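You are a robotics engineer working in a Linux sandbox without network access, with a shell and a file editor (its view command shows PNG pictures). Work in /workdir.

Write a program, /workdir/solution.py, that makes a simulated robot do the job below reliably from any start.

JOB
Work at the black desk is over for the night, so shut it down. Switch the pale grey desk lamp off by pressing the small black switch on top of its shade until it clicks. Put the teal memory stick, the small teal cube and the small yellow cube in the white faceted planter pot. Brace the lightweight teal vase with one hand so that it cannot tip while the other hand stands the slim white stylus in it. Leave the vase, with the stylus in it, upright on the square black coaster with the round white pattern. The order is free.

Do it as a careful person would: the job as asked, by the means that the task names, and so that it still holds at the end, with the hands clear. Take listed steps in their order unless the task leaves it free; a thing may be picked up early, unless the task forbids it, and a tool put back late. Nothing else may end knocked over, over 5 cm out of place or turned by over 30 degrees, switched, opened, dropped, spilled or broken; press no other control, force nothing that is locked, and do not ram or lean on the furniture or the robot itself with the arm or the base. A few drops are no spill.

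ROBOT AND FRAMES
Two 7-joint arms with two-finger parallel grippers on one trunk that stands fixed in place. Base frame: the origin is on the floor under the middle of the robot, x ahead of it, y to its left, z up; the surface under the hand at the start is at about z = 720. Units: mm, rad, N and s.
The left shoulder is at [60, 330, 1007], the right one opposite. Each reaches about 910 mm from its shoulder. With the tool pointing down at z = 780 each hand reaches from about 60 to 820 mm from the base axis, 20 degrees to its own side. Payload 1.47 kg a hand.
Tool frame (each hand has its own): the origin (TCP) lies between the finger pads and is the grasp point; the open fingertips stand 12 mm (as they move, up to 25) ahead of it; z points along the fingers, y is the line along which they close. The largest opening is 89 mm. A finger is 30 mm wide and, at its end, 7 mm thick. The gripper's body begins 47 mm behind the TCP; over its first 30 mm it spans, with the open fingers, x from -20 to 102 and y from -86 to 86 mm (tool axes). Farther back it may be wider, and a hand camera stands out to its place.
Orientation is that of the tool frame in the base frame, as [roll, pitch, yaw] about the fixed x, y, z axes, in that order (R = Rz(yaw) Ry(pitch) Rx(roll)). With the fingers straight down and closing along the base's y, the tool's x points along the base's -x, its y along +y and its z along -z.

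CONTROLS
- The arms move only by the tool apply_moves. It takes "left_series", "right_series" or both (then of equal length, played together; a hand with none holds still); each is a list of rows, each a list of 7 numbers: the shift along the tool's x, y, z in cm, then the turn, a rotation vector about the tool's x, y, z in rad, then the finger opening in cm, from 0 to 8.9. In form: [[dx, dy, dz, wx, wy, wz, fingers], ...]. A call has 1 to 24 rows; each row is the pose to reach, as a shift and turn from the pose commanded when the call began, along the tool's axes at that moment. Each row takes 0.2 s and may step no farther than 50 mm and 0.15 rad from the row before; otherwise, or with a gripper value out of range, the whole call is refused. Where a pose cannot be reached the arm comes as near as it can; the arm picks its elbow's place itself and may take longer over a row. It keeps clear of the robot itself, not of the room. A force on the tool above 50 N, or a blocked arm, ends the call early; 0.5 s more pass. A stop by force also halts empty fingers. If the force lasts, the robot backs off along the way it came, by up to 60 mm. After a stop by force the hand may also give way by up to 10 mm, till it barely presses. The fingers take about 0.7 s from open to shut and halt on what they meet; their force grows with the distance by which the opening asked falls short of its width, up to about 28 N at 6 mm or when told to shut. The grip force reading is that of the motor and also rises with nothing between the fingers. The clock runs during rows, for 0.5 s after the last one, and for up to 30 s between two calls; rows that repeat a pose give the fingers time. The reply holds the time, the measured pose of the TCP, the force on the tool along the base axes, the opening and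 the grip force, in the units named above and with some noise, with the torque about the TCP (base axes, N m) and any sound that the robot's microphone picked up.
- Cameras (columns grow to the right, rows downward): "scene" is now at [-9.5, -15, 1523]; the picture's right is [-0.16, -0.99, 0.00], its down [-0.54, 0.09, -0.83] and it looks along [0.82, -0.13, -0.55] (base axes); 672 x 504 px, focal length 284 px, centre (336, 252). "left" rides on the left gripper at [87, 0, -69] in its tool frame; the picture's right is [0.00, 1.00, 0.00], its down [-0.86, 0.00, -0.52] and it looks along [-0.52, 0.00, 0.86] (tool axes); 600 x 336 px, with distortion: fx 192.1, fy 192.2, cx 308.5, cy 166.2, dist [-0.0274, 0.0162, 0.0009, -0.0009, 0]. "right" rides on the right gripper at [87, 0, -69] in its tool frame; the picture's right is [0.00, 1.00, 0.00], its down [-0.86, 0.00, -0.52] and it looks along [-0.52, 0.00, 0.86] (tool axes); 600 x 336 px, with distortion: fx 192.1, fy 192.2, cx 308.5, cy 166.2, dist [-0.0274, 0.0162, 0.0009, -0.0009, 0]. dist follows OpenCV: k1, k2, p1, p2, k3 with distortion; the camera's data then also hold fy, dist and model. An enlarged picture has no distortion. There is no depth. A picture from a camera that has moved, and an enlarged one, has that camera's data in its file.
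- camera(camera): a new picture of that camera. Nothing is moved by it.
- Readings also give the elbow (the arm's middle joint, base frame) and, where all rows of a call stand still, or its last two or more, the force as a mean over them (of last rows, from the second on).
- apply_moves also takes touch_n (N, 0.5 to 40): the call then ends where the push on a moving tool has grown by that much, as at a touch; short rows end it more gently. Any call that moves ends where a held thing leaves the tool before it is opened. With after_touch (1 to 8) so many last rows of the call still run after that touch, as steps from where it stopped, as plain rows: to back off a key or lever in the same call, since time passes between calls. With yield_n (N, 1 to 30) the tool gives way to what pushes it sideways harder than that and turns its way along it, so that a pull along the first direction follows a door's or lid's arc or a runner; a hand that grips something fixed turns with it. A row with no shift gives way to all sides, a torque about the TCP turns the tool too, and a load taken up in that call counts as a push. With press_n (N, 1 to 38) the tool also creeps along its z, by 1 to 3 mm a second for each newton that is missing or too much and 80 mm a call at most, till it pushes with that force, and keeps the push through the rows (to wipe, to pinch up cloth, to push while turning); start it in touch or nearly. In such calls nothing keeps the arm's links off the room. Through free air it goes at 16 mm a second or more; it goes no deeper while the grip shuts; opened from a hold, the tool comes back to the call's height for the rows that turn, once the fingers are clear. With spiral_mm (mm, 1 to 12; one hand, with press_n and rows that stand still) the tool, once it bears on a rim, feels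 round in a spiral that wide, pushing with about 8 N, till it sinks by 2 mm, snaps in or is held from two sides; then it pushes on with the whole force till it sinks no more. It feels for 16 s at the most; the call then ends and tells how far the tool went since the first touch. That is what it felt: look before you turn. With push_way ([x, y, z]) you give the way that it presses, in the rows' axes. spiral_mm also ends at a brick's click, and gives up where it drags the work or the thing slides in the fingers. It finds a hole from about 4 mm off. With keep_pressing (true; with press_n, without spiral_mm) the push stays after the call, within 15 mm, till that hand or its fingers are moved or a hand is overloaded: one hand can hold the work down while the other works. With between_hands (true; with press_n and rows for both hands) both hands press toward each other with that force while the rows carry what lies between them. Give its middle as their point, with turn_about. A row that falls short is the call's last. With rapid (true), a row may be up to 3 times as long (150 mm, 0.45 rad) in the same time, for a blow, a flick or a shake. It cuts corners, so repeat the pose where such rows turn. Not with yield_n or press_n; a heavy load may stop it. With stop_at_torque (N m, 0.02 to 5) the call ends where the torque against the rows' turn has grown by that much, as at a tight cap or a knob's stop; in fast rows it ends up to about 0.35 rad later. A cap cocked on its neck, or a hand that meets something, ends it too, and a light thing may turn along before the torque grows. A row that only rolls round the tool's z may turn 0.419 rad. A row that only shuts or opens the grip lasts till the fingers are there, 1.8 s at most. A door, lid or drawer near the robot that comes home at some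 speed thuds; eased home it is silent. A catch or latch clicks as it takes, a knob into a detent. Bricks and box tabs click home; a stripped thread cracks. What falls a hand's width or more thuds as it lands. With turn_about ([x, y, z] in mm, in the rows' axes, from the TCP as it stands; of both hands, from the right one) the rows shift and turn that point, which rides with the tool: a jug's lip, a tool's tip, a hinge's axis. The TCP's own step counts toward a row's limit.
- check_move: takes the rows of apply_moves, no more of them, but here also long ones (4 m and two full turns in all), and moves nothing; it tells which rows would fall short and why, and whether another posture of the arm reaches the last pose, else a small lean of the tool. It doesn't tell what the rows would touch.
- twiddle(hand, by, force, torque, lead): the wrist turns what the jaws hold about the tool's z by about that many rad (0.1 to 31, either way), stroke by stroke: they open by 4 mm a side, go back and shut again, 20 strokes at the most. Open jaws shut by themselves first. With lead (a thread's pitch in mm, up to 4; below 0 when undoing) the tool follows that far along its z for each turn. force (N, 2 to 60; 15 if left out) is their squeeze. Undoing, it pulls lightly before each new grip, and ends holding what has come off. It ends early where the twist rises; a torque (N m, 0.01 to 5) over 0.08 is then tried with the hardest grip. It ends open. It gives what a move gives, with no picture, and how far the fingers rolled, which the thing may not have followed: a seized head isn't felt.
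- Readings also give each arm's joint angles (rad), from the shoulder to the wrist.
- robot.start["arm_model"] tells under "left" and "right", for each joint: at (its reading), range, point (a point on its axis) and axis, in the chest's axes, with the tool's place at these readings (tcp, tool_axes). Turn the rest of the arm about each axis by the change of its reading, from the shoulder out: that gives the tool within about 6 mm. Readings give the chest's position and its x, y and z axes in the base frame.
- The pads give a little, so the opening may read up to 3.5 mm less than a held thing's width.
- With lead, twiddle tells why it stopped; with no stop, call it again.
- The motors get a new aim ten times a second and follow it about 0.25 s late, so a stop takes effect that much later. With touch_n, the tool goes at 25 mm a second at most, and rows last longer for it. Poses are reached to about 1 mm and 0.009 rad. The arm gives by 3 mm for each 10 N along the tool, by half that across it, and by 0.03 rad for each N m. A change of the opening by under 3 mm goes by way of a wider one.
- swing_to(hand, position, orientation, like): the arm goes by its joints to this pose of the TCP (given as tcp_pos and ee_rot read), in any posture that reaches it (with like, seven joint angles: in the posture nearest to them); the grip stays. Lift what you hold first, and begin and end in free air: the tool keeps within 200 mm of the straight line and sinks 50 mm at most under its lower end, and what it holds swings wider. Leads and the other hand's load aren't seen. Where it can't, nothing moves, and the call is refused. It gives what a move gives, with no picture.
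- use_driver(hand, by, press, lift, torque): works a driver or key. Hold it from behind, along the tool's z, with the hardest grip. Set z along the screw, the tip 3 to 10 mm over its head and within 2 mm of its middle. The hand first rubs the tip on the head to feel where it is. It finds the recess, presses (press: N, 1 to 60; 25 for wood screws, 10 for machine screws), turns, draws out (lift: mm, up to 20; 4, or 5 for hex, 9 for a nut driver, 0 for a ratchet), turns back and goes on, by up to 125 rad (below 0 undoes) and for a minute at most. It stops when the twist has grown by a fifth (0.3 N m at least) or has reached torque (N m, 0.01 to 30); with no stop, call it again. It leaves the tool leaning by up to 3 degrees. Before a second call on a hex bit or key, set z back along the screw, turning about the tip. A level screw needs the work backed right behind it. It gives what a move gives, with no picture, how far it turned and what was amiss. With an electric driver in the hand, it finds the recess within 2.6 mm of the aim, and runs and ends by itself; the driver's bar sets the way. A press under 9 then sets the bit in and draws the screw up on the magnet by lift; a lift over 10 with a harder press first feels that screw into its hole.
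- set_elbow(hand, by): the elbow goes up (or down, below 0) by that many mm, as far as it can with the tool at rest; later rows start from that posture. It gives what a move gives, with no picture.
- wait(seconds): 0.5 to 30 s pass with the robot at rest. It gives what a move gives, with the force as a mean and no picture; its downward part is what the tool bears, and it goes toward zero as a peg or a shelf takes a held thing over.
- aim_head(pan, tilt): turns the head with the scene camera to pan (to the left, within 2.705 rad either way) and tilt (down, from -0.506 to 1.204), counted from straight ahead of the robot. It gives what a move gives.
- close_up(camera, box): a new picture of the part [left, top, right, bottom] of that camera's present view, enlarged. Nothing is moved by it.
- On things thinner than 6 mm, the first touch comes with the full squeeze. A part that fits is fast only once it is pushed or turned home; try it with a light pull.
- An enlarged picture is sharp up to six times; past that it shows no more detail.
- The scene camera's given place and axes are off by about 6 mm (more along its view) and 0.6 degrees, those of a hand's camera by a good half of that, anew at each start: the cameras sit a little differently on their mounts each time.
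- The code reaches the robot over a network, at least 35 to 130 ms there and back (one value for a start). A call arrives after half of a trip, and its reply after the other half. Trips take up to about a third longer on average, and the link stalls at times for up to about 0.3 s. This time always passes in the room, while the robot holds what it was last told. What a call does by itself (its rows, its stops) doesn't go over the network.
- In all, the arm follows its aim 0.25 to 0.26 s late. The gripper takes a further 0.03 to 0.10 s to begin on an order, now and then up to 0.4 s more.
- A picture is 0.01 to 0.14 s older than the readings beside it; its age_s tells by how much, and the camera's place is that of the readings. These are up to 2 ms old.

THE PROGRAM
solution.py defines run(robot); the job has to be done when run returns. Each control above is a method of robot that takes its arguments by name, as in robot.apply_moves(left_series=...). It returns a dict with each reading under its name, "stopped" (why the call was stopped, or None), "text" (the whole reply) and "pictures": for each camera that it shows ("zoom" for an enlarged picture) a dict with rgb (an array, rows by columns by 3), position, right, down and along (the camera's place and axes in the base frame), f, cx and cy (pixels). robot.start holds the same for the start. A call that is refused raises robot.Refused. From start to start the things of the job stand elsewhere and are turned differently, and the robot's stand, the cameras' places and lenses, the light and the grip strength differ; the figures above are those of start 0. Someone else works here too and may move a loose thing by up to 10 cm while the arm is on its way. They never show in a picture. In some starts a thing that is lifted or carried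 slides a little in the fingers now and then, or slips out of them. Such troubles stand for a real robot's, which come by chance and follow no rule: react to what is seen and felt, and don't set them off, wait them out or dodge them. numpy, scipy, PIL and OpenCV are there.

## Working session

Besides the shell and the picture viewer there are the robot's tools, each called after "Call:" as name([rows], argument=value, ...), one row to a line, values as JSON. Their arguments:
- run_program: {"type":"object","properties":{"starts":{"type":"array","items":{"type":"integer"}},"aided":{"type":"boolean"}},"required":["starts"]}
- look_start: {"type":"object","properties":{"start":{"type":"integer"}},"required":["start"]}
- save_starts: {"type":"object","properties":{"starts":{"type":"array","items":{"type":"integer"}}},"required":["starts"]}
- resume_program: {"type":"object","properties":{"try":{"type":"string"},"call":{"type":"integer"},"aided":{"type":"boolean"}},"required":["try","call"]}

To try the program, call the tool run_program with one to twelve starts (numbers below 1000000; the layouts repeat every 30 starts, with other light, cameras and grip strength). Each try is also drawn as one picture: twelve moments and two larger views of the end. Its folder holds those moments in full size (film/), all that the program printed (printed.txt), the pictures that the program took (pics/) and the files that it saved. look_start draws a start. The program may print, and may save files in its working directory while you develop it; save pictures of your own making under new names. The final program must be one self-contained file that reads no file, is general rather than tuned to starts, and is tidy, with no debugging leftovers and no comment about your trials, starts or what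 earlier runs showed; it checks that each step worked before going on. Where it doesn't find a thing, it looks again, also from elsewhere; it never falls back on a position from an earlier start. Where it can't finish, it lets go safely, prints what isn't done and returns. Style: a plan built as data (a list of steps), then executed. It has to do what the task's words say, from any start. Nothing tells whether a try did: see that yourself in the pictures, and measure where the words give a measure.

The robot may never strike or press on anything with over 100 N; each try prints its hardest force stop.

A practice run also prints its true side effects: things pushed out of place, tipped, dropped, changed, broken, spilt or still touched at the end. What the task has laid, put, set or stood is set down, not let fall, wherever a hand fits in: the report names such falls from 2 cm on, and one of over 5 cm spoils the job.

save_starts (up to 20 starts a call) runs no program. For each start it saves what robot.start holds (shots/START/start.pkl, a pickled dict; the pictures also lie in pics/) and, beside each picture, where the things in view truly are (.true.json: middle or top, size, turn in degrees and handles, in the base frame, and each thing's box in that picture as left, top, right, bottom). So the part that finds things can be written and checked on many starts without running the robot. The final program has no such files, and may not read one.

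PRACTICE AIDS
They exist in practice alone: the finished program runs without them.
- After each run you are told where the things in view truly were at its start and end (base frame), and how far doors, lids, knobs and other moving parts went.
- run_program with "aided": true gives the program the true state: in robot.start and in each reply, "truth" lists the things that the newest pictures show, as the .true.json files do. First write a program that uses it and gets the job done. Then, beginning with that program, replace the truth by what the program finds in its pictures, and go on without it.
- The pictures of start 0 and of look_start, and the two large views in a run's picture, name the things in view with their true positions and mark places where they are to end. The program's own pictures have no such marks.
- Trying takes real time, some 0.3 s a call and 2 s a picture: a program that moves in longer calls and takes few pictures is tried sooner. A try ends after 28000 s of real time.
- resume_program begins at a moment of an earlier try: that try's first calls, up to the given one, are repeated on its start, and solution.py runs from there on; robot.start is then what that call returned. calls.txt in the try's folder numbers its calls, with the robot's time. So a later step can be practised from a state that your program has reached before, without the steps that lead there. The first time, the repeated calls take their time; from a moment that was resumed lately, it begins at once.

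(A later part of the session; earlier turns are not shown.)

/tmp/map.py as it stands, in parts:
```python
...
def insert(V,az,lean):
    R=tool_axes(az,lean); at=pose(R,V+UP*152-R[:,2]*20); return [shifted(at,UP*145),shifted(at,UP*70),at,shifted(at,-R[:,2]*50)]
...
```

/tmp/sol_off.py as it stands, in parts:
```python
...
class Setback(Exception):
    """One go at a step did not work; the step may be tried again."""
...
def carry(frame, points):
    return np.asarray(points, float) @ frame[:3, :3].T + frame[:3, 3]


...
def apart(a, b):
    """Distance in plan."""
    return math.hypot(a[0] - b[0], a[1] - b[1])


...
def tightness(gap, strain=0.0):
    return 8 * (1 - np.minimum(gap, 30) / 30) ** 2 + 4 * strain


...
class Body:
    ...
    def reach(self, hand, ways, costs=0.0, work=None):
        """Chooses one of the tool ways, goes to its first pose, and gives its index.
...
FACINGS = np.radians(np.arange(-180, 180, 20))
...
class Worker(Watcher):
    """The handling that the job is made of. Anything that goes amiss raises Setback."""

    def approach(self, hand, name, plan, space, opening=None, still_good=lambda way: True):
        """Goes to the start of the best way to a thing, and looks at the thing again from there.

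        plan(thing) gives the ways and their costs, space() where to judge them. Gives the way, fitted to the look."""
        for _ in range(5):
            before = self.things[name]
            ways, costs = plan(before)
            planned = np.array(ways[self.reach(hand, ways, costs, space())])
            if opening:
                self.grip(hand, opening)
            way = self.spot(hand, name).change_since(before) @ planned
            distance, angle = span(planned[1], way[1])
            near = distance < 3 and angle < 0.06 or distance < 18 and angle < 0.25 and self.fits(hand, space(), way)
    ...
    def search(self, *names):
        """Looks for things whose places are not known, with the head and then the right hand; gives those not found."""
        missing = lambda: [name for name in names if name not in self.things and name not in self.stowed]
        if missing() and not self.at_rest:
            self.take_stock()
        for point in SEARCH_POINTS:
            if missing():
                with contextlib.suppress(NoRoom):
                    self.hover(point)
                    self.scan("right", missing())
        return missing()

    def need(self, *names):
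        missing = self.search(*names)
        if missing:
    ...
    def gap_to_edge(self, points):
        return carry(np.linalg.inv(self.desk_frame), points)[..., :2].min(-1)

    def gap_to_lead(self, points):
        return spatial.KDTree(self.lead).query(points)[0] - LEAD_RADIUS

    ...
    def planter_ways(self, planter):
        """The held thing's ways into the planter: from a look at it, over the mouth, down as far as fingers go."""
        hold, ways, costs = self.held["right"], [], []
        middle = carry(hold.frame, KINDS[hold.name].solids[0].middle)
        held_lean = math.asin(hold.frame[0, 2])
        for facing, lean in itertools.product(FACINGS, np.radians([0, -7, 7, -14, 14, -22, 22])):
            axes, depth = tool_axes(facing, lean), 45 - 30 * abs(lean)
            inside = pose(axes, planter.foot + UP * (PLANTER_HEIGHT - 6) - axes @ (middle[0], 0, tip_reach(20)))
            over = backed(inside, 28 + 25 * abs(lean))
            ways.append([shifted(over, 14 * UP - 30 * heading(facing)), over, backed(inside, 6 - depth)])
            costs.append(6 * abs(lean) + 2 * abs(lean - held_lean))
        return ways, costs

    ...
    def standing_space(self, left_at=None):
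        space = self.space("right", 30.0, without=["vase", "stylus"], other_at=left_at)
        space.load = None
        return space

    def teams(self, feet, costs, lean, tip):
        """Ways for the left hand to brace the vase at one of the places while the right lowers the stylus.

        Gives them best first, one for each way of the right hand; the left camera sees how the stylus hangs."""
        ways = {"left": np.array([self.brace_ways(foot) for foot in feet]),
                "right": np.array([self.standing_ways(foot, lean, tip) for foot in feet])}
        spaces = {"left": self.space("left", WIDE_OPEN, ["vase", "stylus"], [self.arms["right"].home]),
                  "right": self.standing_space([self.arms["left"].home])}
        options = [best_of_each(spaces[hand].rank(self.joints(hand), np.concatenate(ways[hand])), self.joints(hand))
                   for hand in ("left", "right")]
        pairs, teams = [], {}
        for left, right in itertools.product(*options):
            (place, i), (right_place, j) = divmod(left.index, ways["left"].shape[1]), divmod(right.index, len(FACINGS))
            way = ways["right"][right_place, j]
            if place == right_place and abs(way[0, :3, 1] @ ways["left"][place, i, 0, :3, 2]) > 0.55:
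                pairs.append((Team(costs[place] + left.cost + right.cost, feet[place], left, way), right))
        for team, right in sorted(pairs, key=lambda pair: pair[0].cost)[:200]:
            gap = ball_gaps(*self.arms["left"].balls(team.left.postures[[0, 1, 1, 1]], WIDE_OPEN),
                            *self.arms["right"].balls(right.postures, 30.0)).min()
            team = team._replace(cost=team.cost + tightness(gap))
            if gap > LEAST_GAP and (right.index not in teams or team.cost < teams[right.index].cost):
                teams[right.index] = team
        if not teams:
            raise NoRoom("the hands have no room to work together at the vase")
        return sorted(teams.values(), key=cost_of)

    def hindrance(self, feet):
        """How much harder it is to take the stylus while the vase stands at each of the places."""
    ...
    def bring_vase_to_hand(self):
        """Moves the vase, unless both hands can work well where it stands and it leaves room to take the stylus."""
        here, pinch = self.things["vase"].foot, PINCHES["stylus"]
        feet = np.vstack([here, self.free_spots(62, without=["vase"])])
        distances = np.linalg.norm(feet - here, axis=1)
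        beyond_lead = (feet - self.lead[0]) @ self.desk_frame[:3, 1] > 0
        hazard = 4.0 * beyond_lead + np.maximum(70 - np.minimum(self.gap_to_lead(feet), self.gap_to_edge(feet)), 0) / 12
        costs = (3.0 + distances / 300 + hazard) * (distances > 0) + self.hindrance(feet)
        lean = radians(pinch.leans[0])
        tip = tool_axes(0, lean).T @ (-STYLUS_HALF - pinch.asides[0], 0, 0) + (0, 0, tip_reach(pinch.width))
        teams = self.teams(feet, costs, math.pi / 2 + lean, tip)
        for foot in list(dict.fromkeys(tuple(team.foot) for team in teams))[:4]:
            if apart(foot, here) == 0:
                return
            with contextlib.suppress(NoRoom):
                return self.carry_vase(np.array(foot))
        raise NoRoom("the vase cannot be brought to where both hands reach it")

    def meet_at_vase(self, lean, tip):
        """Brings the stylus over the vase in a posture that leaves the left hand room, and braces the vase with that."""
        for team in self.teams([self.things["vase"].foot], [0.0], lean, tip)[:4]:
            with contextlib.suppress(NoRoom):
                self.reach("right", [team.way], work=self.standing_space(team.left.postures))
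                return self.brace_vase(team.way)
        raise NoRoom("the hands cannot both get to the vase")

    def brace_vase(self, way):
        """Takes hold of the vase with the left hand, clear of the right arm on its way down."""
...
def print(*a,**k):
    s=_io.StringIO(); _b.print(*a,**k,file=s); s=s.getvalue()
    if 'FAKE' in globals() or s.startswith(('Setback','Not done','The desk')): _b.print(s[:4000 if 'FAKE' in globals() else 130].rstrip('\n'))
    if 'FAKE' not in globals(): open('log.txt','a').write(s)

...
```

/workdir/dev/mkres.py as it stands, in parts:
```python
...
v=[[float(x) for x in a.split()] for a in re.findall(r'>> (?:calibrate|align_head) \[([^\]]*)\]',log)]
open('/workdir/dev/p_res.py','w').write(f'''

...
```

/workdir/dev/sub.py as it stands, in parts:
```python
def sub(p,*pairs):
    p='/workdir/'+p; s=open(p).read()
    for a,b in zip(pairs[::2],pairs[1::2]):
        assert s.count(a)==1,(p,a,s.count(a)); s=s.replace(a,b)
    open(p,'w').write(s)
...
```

```bash
cd /workdir; cat > /tmp/e2.py <<'E'
import sys; sys.path.insert(0,'/workdir/dev')
from sub import *
P='src/60_skills.py'
sub(P,'''        for facing, lean in itertools.product(FACINGS, np.radians([0, -7, 7, -14, 14, -22, 22])):''',
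'''        for facing, lean in itertools.product(np.radians(range(0, 360, 10)), np.radians([0, -7, 7, -14, 14, -22, 22, -30, 30])):''',
'''            costs.append(6 * abs(lean) + 2 * abs(lean - held_lean))''','''            costs.append(6 * abs(lean) + 2 * abs(lean - held_lean) + 20 * max(abs(lean) - 0.4, 0))''',
'''        teams = self.teams(feet, costs, math.pi / 2 + lean, tip)
        for foot in list(dict.fromkeys(tuple(team.foot) for team in teams))[:4]:
''','''        choices = {}
        for team in self.teams(feet, costs, math.pi / 2 + lean, tip):
            choices.setdefault(tuple(team.foot), []).append(team.cost)
        for foot in sorted(choices, key=lambda foot: sum((choices[foot] + 2 * [choices[foot][0] + 8])[:3]))[:4]:
''','''        """Moves the vase, unless both hands can work well where it stands and it leaves room to take the stylus."""''',
'''        """Moves the vase, unless the hands have several good ways to work where it stands, and room to take the stylus."""''')
E
python3 /tmp/e2.py; ./build.sh dev/p_log.py dev/p_truth.py && cp solution.py /tmp/sol_off.py; ./build.sh dev/p_log.py dev/p_cmp.py; SOL=/tmp/sol_off.py timeout 560 ./off.sh 13 10 19 20 3 14 22 18 17 25; ls runs | grep -E "start(13|43|73|103|133)$"
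```

```text
2089 solution.py
2061 solution.py
3 ok sim 192 cpu 61 calls 123 swings 0 {'drag': 0.0, 'gap': 18.2, 'lead': 9.6, 'strain': 0.0} short 0 ['[ 475. -110.  720.]'] []
10 ok sim 189 cpu 68 calls 120 swings 0 {'drag': 0.0, 'gap': 21.5, 'lead': 11.6, 'strain': 0.3} short 0 ['[370.  45. 720.]'] []
13 ok sim 193 cpu 69 calls 122 swings 0 {'drag': 6.2, 'gap': 5.7, 'lead': 2.0, 'strain': 0.4} short 0 ['[390. -10. 720.]'] []
14 ok sim 173 cpu 57 calls 108 swings 0 {'drag': 0.0, 'gap': 11.5, 'lead': 5.2, 'strain': 0.2} short 0 [] []
17 ok sim 210 cpu 61 calls 132 swings 0 {'drag': 23.0, 'gap': 17.6, 'lead': -11.4, 'strain': 0.5} short 0 ['', '[370.  95. 720.]'] []
18 ok sim 181 cpu 56 calls 120 swings 0 {'drag': 0.0, 'gap': 9.8, 'lead': 18.1, 'strain': 0.0} short 0 ['[355.  45. 720.]'] []
19 ok sim 194 cpu 68 calls 119 swings 0 {'drag': 10.2, 'gap': 21.3, 'lead': -10.3, 'strain': 0.4} short 0 ['[370.  95. 720.]'] []
20 ok sim 215 cpu 92 calls 134 swings 0 {'drag': 0.0, 'gap': -6.1, 'lead': 27.2, 'strain': 1.1} short 0 ['', '[285.  45. 720.]', '[ 536. -115.  724.]'] ['Setback: the right arm has no room for it.']
22 ok sim 195 cpu 53 calls 124 swings 0 {'drag': 4.2, 'gap': 17.9, 'lead': 1.7, 'strain': 0.4} short 0 ['[ 285. -300.  720.]'] []
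25 ok sim 175 cpu 45 calls 110 swings 0 {'drag': 0.0, 'gap': 12.1, 'lead': 10.6, 'strain': 0.5} short 0 [] []
014_start103
```

```bash
cd /workdir; grep -B7 -A4 "TIGHT\|Setback" /tmp/off20.txt | cut -c1-170 | head -60; cat > /tmp/e2.py <<'E'
import sys; sys.path.insert(0,'/workdir/dev')
from sub import *
P='src/60_skills.py'
sub(P,'''        choices = {}
        for team in self.teams(feet, costs, math.pi / 2 + lean, tip):
            choices.setdefault(tuple(team.foot), []).append(team.cost)
        for foot in sorted(choices, key=lambda foot: sum((choices[foot] + 2 * [choices[foot][0] + 8])[:3]))[:4]:
''','''        teams = self.teams(feet, costs, math.pi / 2 + lean, tip)
        for foot in list(dict.fromkeys(tuple(team.foot) for team in teams))[:4]:
''','''        """Moves the vase, unless the hands have several good ways to work where it stands, and room to take the stylus."""''',
'''        """Moves the vase, unless both hands can work well where it stands and it leaves room to take the stylus."""''',
'''        hazard = 4.0 * beyond_lead + np.maximum(70 - np.minimum(self.gap_to_lead(feet), self.gap_to_edge(feet)), 0) / 12
        costs = (3.0 + distances / 300 + hazard) * (distances > 0) + self.hindrance(feet)
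''','''        hazard = 4.0 * beyond_lead + np.maximum(70 - np.minimum(self.gap_to_lead(feet), self.gap_to_edge(feet)), 0) / 20
        costs = (1.5 + distances / 400 + hazard) * (distances > 0) + 0.6 * self.hindrance(feet)
''')
E
python3 /tmp/e2.py; cat > /tmp/dbg.py <<'E'

_t0=Worker.teams
def _teams(self,feet,costs,lean,tip):
    try: r=_t0(self,feet,costs,lean,tip)
    except NoRoom: print('   TEAMS none',len(feet),round(lean,2),tip.round()); raise
    seen={}; D=lambda p:tuple(carry(np.linalg.inv(self.desk_frame),p)[:2].round().astype(int).tolist()); C={D(f):round(float(c),1) for f,c in zip(feet,costs)}
    for t in r: seen.setdefault(D(t.foot),[]).append(round(float(t.cost-C[D(t.foot)]),1))
    print('   TEAMS',len(feet),'here',D(feet[0]),[(k,C[k],v[:3]) for k,v in seen.items()][:6]); return r
Worker.teams=_teams
E
./build.sh dev/p_log.py dev/p_truth.py /tmp/dbg.py && cp solution.py /tmp/sol_off.py; ./build.sh dev/p_log.py dev/p_cmp.py; SOL=/tmp/sol_off.py timeout 560 ./off.sh 13 10 19 20 18 17 22 4; for s in 13 10 19 20 18 17 22 4; do echo $s; grep -h "TEAMS" /tmp/off$s.txt | cut -c1-330; done
```

```text
  [111] t=172.6 (0+0s) apply l1 [298.2, 120.1, 828.2] F=[-0.3, 0.6, -0.5] w=40.0 q=[1.6, -1.1, -1.9, 2.8, 0.4, 0.6, -2.4]  
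  [112] t=176.7 (2+0s) apply l18 [330.0, 330.0, 1050.0] F=[-0.3, 0.6, -0.5] w=40.0 q=[1.1, -1.0, -0.6, 2.4, -0.5, 1.7, -2.5]  
== park left
== park right
  [113] t=179.2 (1+0s) apply r10 [330.0, -330.0, 1050.0] F=[-1.0, 0.0, 0.3] w=28.0 q=[0.4, -0.3, -0.5, 2.1, 0.2, 1.8, -2.5]  
  [114] close_up scene pic 19
== carry_vase [ 536. -115.  724.]
Setback: the right arm has no room for it.
== recover
== park left
== park right
  [115] close_up scene pic 19
== carry_vase [ 536. -115.  724.]
  [116] t=184.5 (16+0s) apply r24 [383.4, -244.0, 1126.6] F=[-1.0, 0.0, 0.3] w=28.0 q=[0.3, -0.1, 0.0, 1.7, -0.1, 2.0, 0.8]  
  [117] t=187.6 (0+0s) apply r13 [391.8, -171.1, 1166.4] F=[-1.0, 0.0, 0.3] w=28.0 q=[0.4, 0.0, 0.2, 1.4, -0.2, 2.1, 2.6]  
   TIGHT right 4 [308.  46. 986.] laptop 124
   TIGHT right -2 [299.  62. 953.] laptop 117
   TIGHT right -6 [283.  90. 885.] laptop 118
   TIGHT right 3 [275. 103. 851.] mouse 118
  [118] t=191.3 (0+0s) apply r16 [274.7, 103.2, 850.9] F=[-1.0, 0.0, 0.3] w=28.0 q=[1.1, 1.0, 0.4, 1.1, -0.6, 2.1, 2.9]  
   TIGHT right 3 [275. 103. 851.] laptop 107
  [119] t=192.0 (0+0s) apply r1 [274.7, 103.2, 850.9] F=[-1.0, 0.0, 0.3] w=89.0 q=[1.1, 1.0, 0.4, 1.1, -0.6, 2.1, 2.9]  
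  [120] camera right pic 20
  [121] t=193.5 (0+0s) apply r5 [284.6, 47.4, 809.8] F=[-1.0, 0.0, 0.3] w=89.0 q=[0.9, 0.8, 0.5, 1.5, -0.6, 1.8, 2.9]  
  [122] t=194.8 (0+0s) apply r4 [284.6, 47.4, 787.8] F=[-1.0, 0.0, 0.3] w=89.0 q=[0.9, 0.9, 0.4, 1.5, -0.6, 1.8, 3.0]  
2096 solution.py
2059 solution.py
4 ok sim 198 cpu 55 calls 123 swings 0 {'drag': 57.3, 'gap': 3.8, 'lead': -22.7, 'strain': 0.2} short 0 ['[ 405. -220.  720.]'] ['Setback: the right hand has no room to take the yellow cube.']
10 ok sim 189 cpu 60 calls 123 swings 0 {'drag': 0.0, 'gap': 15.0, 'lead': 11.6, 'strain': 0.1} short 0 ['[ 405. -270.  720.]'] []
13 ok sim 203 cpu 60 calls 124 swings 0 {'drag': 6.2, 'gap': 5.7, 'lead': 2.0, 'strain': 0.3} short 0 ['[320. -45. 720.]'] []
17 ok sim 202 cpu 86 calls 133 swings 0 {'drag': 12.7, 'gap': 10.5, 'lead': -10.5, 'strain': 0.7} short 0 ['', '[ 475. -185.  720.]'] []
18 ok sim 189 cpu 71 calls 123 swings 0 {'drag': 14.4, 'gap': 9.8, 'lead': -4.4, 'strain': 0.2} short 0 ['[ 285. -235.  720.]'] []
19 ok sim 199 cpu 68 calls 123 swings 0 {'drag': 10.2, 'gap': 15.3, 'lead': -10.3, 'strain': 0.4} short 0 ['[ 335. -185.  720.]'] []
20 ok sim 215 cpu 80 calls 134 swings 0 {'drag': 0.0, 'gap': -6.1, 'lead': 27.2, 'strain': 1.1} short 0 ['', '[285.  45. 720.]', '[ 536. -115.  724.]'] ['Setback: the right arm has no room for it.']
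22 ok sim 169 cpu 55 calls 108 swings 0 {'drag': 4.2, 'gap': 15.4, 'lead': 1.7, 'strain': 0.7} short 0 [] []
13
   TEAMS 24 here (302, 50) [((90, 250), 5.8, [1.2, 5.5, 5.5]), ((160, 285), 3.9, [3.2, 3.4, 4.0]), ((302, 50), 0.0, [7.4, 12.5]), ((230, 110), 1.7, [5.7]), ((55, 215), 6.5, [1.0, 1.7, 4.2]), ((125, 285), 6.9, [1.1, 2.6, 2.7])]
   TEAMS 1 here (90, 250) [((90, 250), 0.0, [1.4, 5.3, 7.3])]
10
   TEAMS 18 here (287, 56) [((125, 75), 4.0, [3.1, 7.8]), ((287, 56), 0.0, [7.5]), ((160, 75), 4.0, [3.5]), ((55, 390), 7.3, [0.6, 1.0, 2.3]), ((55, 180), 5.0, [3.4, 4.4, 9.0]), ((90, 390), 7.1, [1.3, 1.4, 1.4])]
   TEAMS 1 here (125, 75) [((125, 75), 0.0, [1.1, 1.9, 2.6])]
19
   TEAMS 18 here (236, 121) [((55, 110), 2.9, [2.7, 6.1, 7.8]), ((125, 75), 2.0, [4.9, 7.7, 14.6]), ((55, 390), 7.1, [0.7, 1.1, 1.4]), ((90, 390), 6.9, [1.0, 1.1, 1.3]), ((160, 390), 7.1, [1.7, 2.4, 2.8]), ((265, 110), 1.6, [7.6])]
   TEAMS 1 here (55, 110) [((55, 110), 0.0, [2.3, 3.1, 4.8])]
20
   TEAMS 20 here (247, 36) [((55, 390), 7.3, [0.7, 1.3, 3.3]), ((265, 110), 1.7, [7.5]), ((90, 390), 7.1, [2.1, 3.3, 4.0]), ((125, 390), 7.2, [2.2, 3.3, 4.8]), ((55, 285), 8.5, [0.9, 1.8, 2.4]), ((160, 390), 7.3, [2.8, 5.1, 5.2])]
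   TEAMS 1 here (55, 390) [((55, 390), 0.0, [2.3, 2.5, 5.2])]
18
   TEAMS 13 here (280, 67) [((55, 110), 3.6, [3.7, 6.6, 12.3]), ((55, 390), 7.2, [1.7, 4.2]), ((125, 390), 7.2, [2.4, 3.1, 4.0]), ((90, 390), 7.1, [3.2, 3.6, 5.4]), ((160, 390), 7.3, [3.0, 3.2, 3.9]), ((280, 67), 0.3, [10.7, 15.2])]
   TEAMS 1 here (55, 110) [((55, 110), 0.0, [2.6, 3.5, 5.1])]
17
   TEAMS 27 here (202, 119) [((195, 110), 1.8, [2.7]), ((195, 75), 1.9, [4.0, 14.0]), ((90, 390), 6.9, [0.7, 0.9, 1.4]), ((55, 390), 7.0, [0.8, 0.8, 0.9]), ((125, 75), 2.0, [6.1, 7.5, 11.1]), ((195, 145), 1.8, [6.6])]
   TEAMS 1 here (195, 110) [((195, 110), 0.0, [4.7, 11.2])]
22
   TEAMS 35 here (176, 129) [((176, 129), 0.0, [4.3]), ((90, 110), 1.7, [3.3, 10.3]), ((55, 110), 2.6, [2.8, 6.8, 6.9]), ((55, 145), 2.6, [3.1, 3.3, 4.1]), ((195, 145), 1.6, [4.1]), ((55, 250), 2.8, [3.2, 5.9, 6.2])]
   TEAMS 1 here (176, 129) [((176, 129), 0.0, [4.7, 8.1])]
4
   TEAMS 22 here (187, 78) [((125, 75), 1.7, [2.5]), ((55, 180), 2.7, [1.6, 2.2, 2.8]), ((55, 285), 3.5, [0.8, 1.7, 2.4]), ((55, 250), 2.8, [1.6, 1.7, 2.1]), ((55, 145), 2.6, [2.6, 7.0, 7.3]), ((55, 215), 2.8, [2.8, 3.4, 6.1])]
   TEAMS 1 here (125, 75) [((125, 75), 0.0, [1.0, 3.3, 7.6])]
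```

```bash
cd /workdir; cat > /tmp/e2.py <<'E'
import sys; sys.path.insert(0,'/workdir/dev')
from sub import *
P='src/60_skills.py'
sub(P,'''        hazard = 4.0 * beyond_lead +''','''        hazard = 7.0 * beyond_lead +''',
'''            team = team._replace(cost=team.cost + tightness(gap))
''','''            squeeze = team.left.cost + right.cost + tightness(gap)
            team = team._replace(cost=team.cost + tightness(gap) + max(squeeze - 5, 0))
''','''        costs = (1.5 + distances / 400 + hazard) * (distances > 0) + 0.6 * self.hindrance(feet)
''','''        costs = (1.5 + distances / 400 + hazard) * (distances > 0) + 0.6 * self.hindrance(feet)
        costs += [8 * sum(apart(foot, tried) < 40 for tried in self.work_places) for foot in feet]
''','''        for team in self.teams([self.things["vase"].foot], [0.0], lean, tip)[:4]:
            with contextlib.suppress(NoRoom):
                self.reach("right", [team.way], work=self.standing_space(team.left.postures))
                return self.brace_vase(team.way)
''','''        with contextlib.suppress(NoRoom):
            for team in self.teams([self.things["vase"].foot], [0.0], lean, tip)[:4]:
                with contextlib.suppress(NoRoom):
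                    self.reach("right", [team.way], work=self.standing_space(team.left.postures))
                    return self.brace_vase(team.way)
        self.cramped_places.append(self.things["vase"].foot)
''')
sub(P,'self.work_places','self.cramped_places',
'''    """The handling that the job is made of. Anything that goes amiss raises Setback."""
''','''    """The handling that the job is made of. Anything that goes amiss raises Setback."""

    def __init__(self, robot):
        super().__init__(robot)
        # Places of the vase at which the hands could not meet.
        self.cramped_places = []
''')
E
python3 /tmp/e2.py; ./build.sh dev/p_log.py dev/p_truth.py /tmp/dbg.py && cp solution.py /tmp/sol_off.py; ./build.sh dev/p_log.py dev/p_cmp.py; SOL=/tmp/sol_off.py timeout 560 ./off.sh 13 10 19 20 18 17 50 43 40 49; for s in 13 10 19 20 18 17 50 43 40 49; do echo $s; grep -h "TEAMS" /tmp/off$s.txt | cut -c1-230; done
```

```text
2105 solution.py
2068 solution.py
10 ok sim 189 cpu 58 calls 123 swings 0 {'drag': 0.0, 'gap': 15.0, 'lead': 11.6, 'strain': 0.1} short 0 ['[ 405. -270.  720.]'] []
13 ok sim 203 cpu 64 calls 124 swings 0 {'drag': 6.2, 'gap': 5.7, 'lead': 2.0, 'strain': 0.3} short 0 ['[320. -45. 720.]'] []
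17 ok sim 202 cpu 69 calls 133 swings 0 {'drag': 12.7, 'gap': 10.5, 'lead': -10.5, 'strain': 0.7} short 0 ['', '[ 475. -185.  720.]'] []
18 ok sim 189 cpu 58 calls 123 swings 0 {'drag': 14.4, 'gap': 9.8, 'lead': -4.4, 'strain': 0.2} short 0 ['[ 285. -235.  720.]'] []
19 ok sim 199 cpu 54 calls 123 swings 0 {'drag': 10.2, 'gap': 15.3, 'lead': -10.3, 'strain': 0.4} short 0 ['[ 335. -185.  720.]'] []
20 ok sim 210 cpu 56 calls 136 swings 0 {'drag': 0.0, 'gap': 9.1, 'lead': 27.2, 'strain': 0.4} short 0 ['', '[285. -60. 720.]'] []
40 ok sim 236 cpu 99 calls 149 swings 0 {'drag': 0.0, 'gap': 4.4, 'lead': 11.6, 'strain': 0.1} short 0 ['', '[ 405. -270.  720.]'] ['slip memory stick [445. -56.] [424.  -3.]', 'Setback: the right hand did not arrive: the held thing left the tool.', 'move memory stick [335.  45.] [392.  61.]', 'move stylus [ 394. -105.] [351. -3
43 ok sim 184 cpu 53 calls 117 swings 1 {'drag': 0.0, 'gap': 3.9, 'lead': 2.4, 'strain': 0.0} short 0 ['[390. -10. 720.]'] ['Setback: the right hand did not arrive: the held thing left the tool.', 'move vase [390. -10.] [329.   4.]']
49 ok sim 246 cpu 109 calls 157 swings 2 {'drag': 10.2, 'gap': 11.9, 'lead': -10.3, 'strain': 0.1} short 0 ['', '[ 335. -185.  720.]'] ['slip memory stick [448.   8.] [405.  34.]', 'Setback: the right hand did not arrive: the held thing left the tool.', 'move stylus [374. -63.] [368. -20.]', 'move vase [ 335. -185.] [ 364. -222.
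50 ok sim 239 cpu 60 calls 152 swings 2 {'drag': 0.0, 'gap': 21.5, 'lead': 8.4, 'strain': 0.4} short 0 ['', '[ 390. -270.  720.]'] ['slip teal cube [375. -74.] [324. -83.]', 'Setback: the right hand did not arrive: the held thing left the tool.', 'move teal cube [324. -83.] [339. -20.]', 'move stylus [ 315. -156.] [ 411. -181.]'
13
   TEAMS 24 here (302, 50) [((90, 250), 5.8, [1.2, 4.3, 4.9]), ((160, 285), 3.9, [3.2, 3.4, 4.0]), ((55, 215), 6.5, [1.0, 1.7, 3.6]), ((125, 285), 6.9, [1.1, 2.6, 2.7]), ((230, 110), 1.7, [6.4]), ((55, 285), 7.3, [0.8, 1.6, 2.5])]
   TEAMS 1 here (90, 250) [((90, 250), 0.0, [1.4, 5.7, 9.6])]
10
   TEAMS 18 here (287, 56) [((125, 75), 4.0, [3.1, 10.6]), ((160, 75), 4.0, [3.5]), ((55, 180), 5.0, [3.4, 4.4, 12.9]), ((55, 145), 5.0, [3.4, 4.3, 14.4]), ((55, 110), 5.0, [4.7, 8.1, 8.8]), ((287, 56), 0.0, [10.0])]
   TEAMS 1 here (125, 75) [((125, 75), 0.0, [1.1, 1.9, 2.6])]
19
   TEAMS 18 here (236, 121) [((55, 110), 2.9, [2.7, 7.1, 10.6]), ((125, 75), 2.0, [4.9, 10.4, 24.2]), ((55, 390), 10.1, [0.7, 1.1, 1.4]), ((90, 390), 9.9, [1.0, 1.1, 1.3]), ((265, 110), 1.6, [10.1, 27.4]), ((160, 390), 10.1, [1.7,
   TEAMS 1 here (55, 110) [((55, 110), 0.0, [2.3, 3.1, 4.8])]
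20
   TEAMS 20 here (247, 36) [((55, 285), 8.5, [0.9, 1.8, 2.4]), ((55, 390), 10.3, [0.7, 1.3, 3.3]), ((265, 110), 1.7, [9.9]), ((90, 390), 10.1, [2.1, 3.3, 4.0]), ((125, 390), 10.2, [2.2, 3.3, 4.8]), ((160, 390), 10.3, [2.8, 5.2, 5.
   TEAMS 1 here (55, 285) [((55, 285), 0.0, [1.1, 1.4, 1.6])]
18
   TEAMS 13 here (280, 67) [((55, 110), 3.6, [3.7, 8.3, 19.5]), ((55, 390), 10.2, [1.7, 4.2]), ((125, 390), 10.2, [2.4, 3.1, 4.0]), ((90, 390), 10.1, [3.2, 3.6, 5.7]), ((160, 390), 10.3, [3.0, 3.2, 3.9]), ((195, 390), 10.3, [4.9, 
   TEAMS 1 here (55, 110) [((55, 110), 0.0, [2.6, 3.5, 5.2])]
17
   TEAMS 27 here (202, 119) [((195, 110), 1.8, [2.7, 19.6]), ((195, 75), 1.9, [4.0, 21.4, 23.0]), ((125, 75), 2.0, [7.2, 10.1, 17.2]), ((195, 145), 1.8, [8.2]), ((90, 390), 9.9, [0.7, 0.9, 1.4]), ((160, 75), 1.9, [8.8, 26.7])]
   TEAMS 1 here (195, 110) [((195, 110), 0.0, [4.7, 17.3])]
50
   TEAMS 20 here (247, 36) [((160, 75), 1.7, [1.9]), ((125, 75), 1.8, [3.2]), ((90, 110), 2.1, [4.3, 11.0, 23.5]), ((55, 285), 8.5, [1.7, 3.9, 4.6]), ((55, 390), 10.3, [1.5, 3.2, 5.6]), ((90, 390), 10.1, [2.2, 3.2, 3.5])]
   TEAMS 1 here (160, 75) [((160, 75), 0.0, [1.4])]
43
   TEAMS 24 here (302, 50) [((160, 285), 3.9, [2.0, 2.5, 3.1]), ((90, 285), 7.1, [1.0, 2.5, 3.1]), ((55, 285), 7.3, [0.9, 1.6]), ((160, 250), 4.4, [4.0, 4.9, 10.2]), ((55, 250), 6.6, [2.5, 3.6]), ((125, 250), 5.7, [3.9, 7.0, 11.6]
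   TEAMS 1 here (99, 299) [((99, 299), 0.0, [1.1, 1.4, 3.3])]
40
   TEAMS 18 here (287, 56) [((125, 75), 4.0, [1.3, 10.6]), ((55, 110), 5.0, [1.5, 2.9, 4.6]), ((55, 180), 5.0, [3.8, 10.5, 13.8]), ((287, 56), 0.0, [9.8, 30.6]), ((55, 145), 5.0, [5.3, 5.8, 10.7]), ((55, 390), 10.3, [0.7, 1.4, 1.6
   TEAMS 1 here (125, 75) [((125, 75), 0.0, [2.8, 3.1, 3.7])]
49
   TEAMS 18 here (236, 121) [((55, 110), 2.9, [2.6, 5.0, 6.4]), ((125, 75), 2.0, [4.3, 23.4]), ((90, 390), 9.9, [1.0, 1.3, 1.5]), ((55, 390), 10.1, [0.8, 1.0, 1.3]), ((125, 390), 10.0, [2.0, 2.3, 2.5]), ((160, 390), 10.1, [2.5, 2.
   TEAMS 1 here (55, 110) [((55, 110), 0.0, [1.7, 2.1, 3.3])]
```

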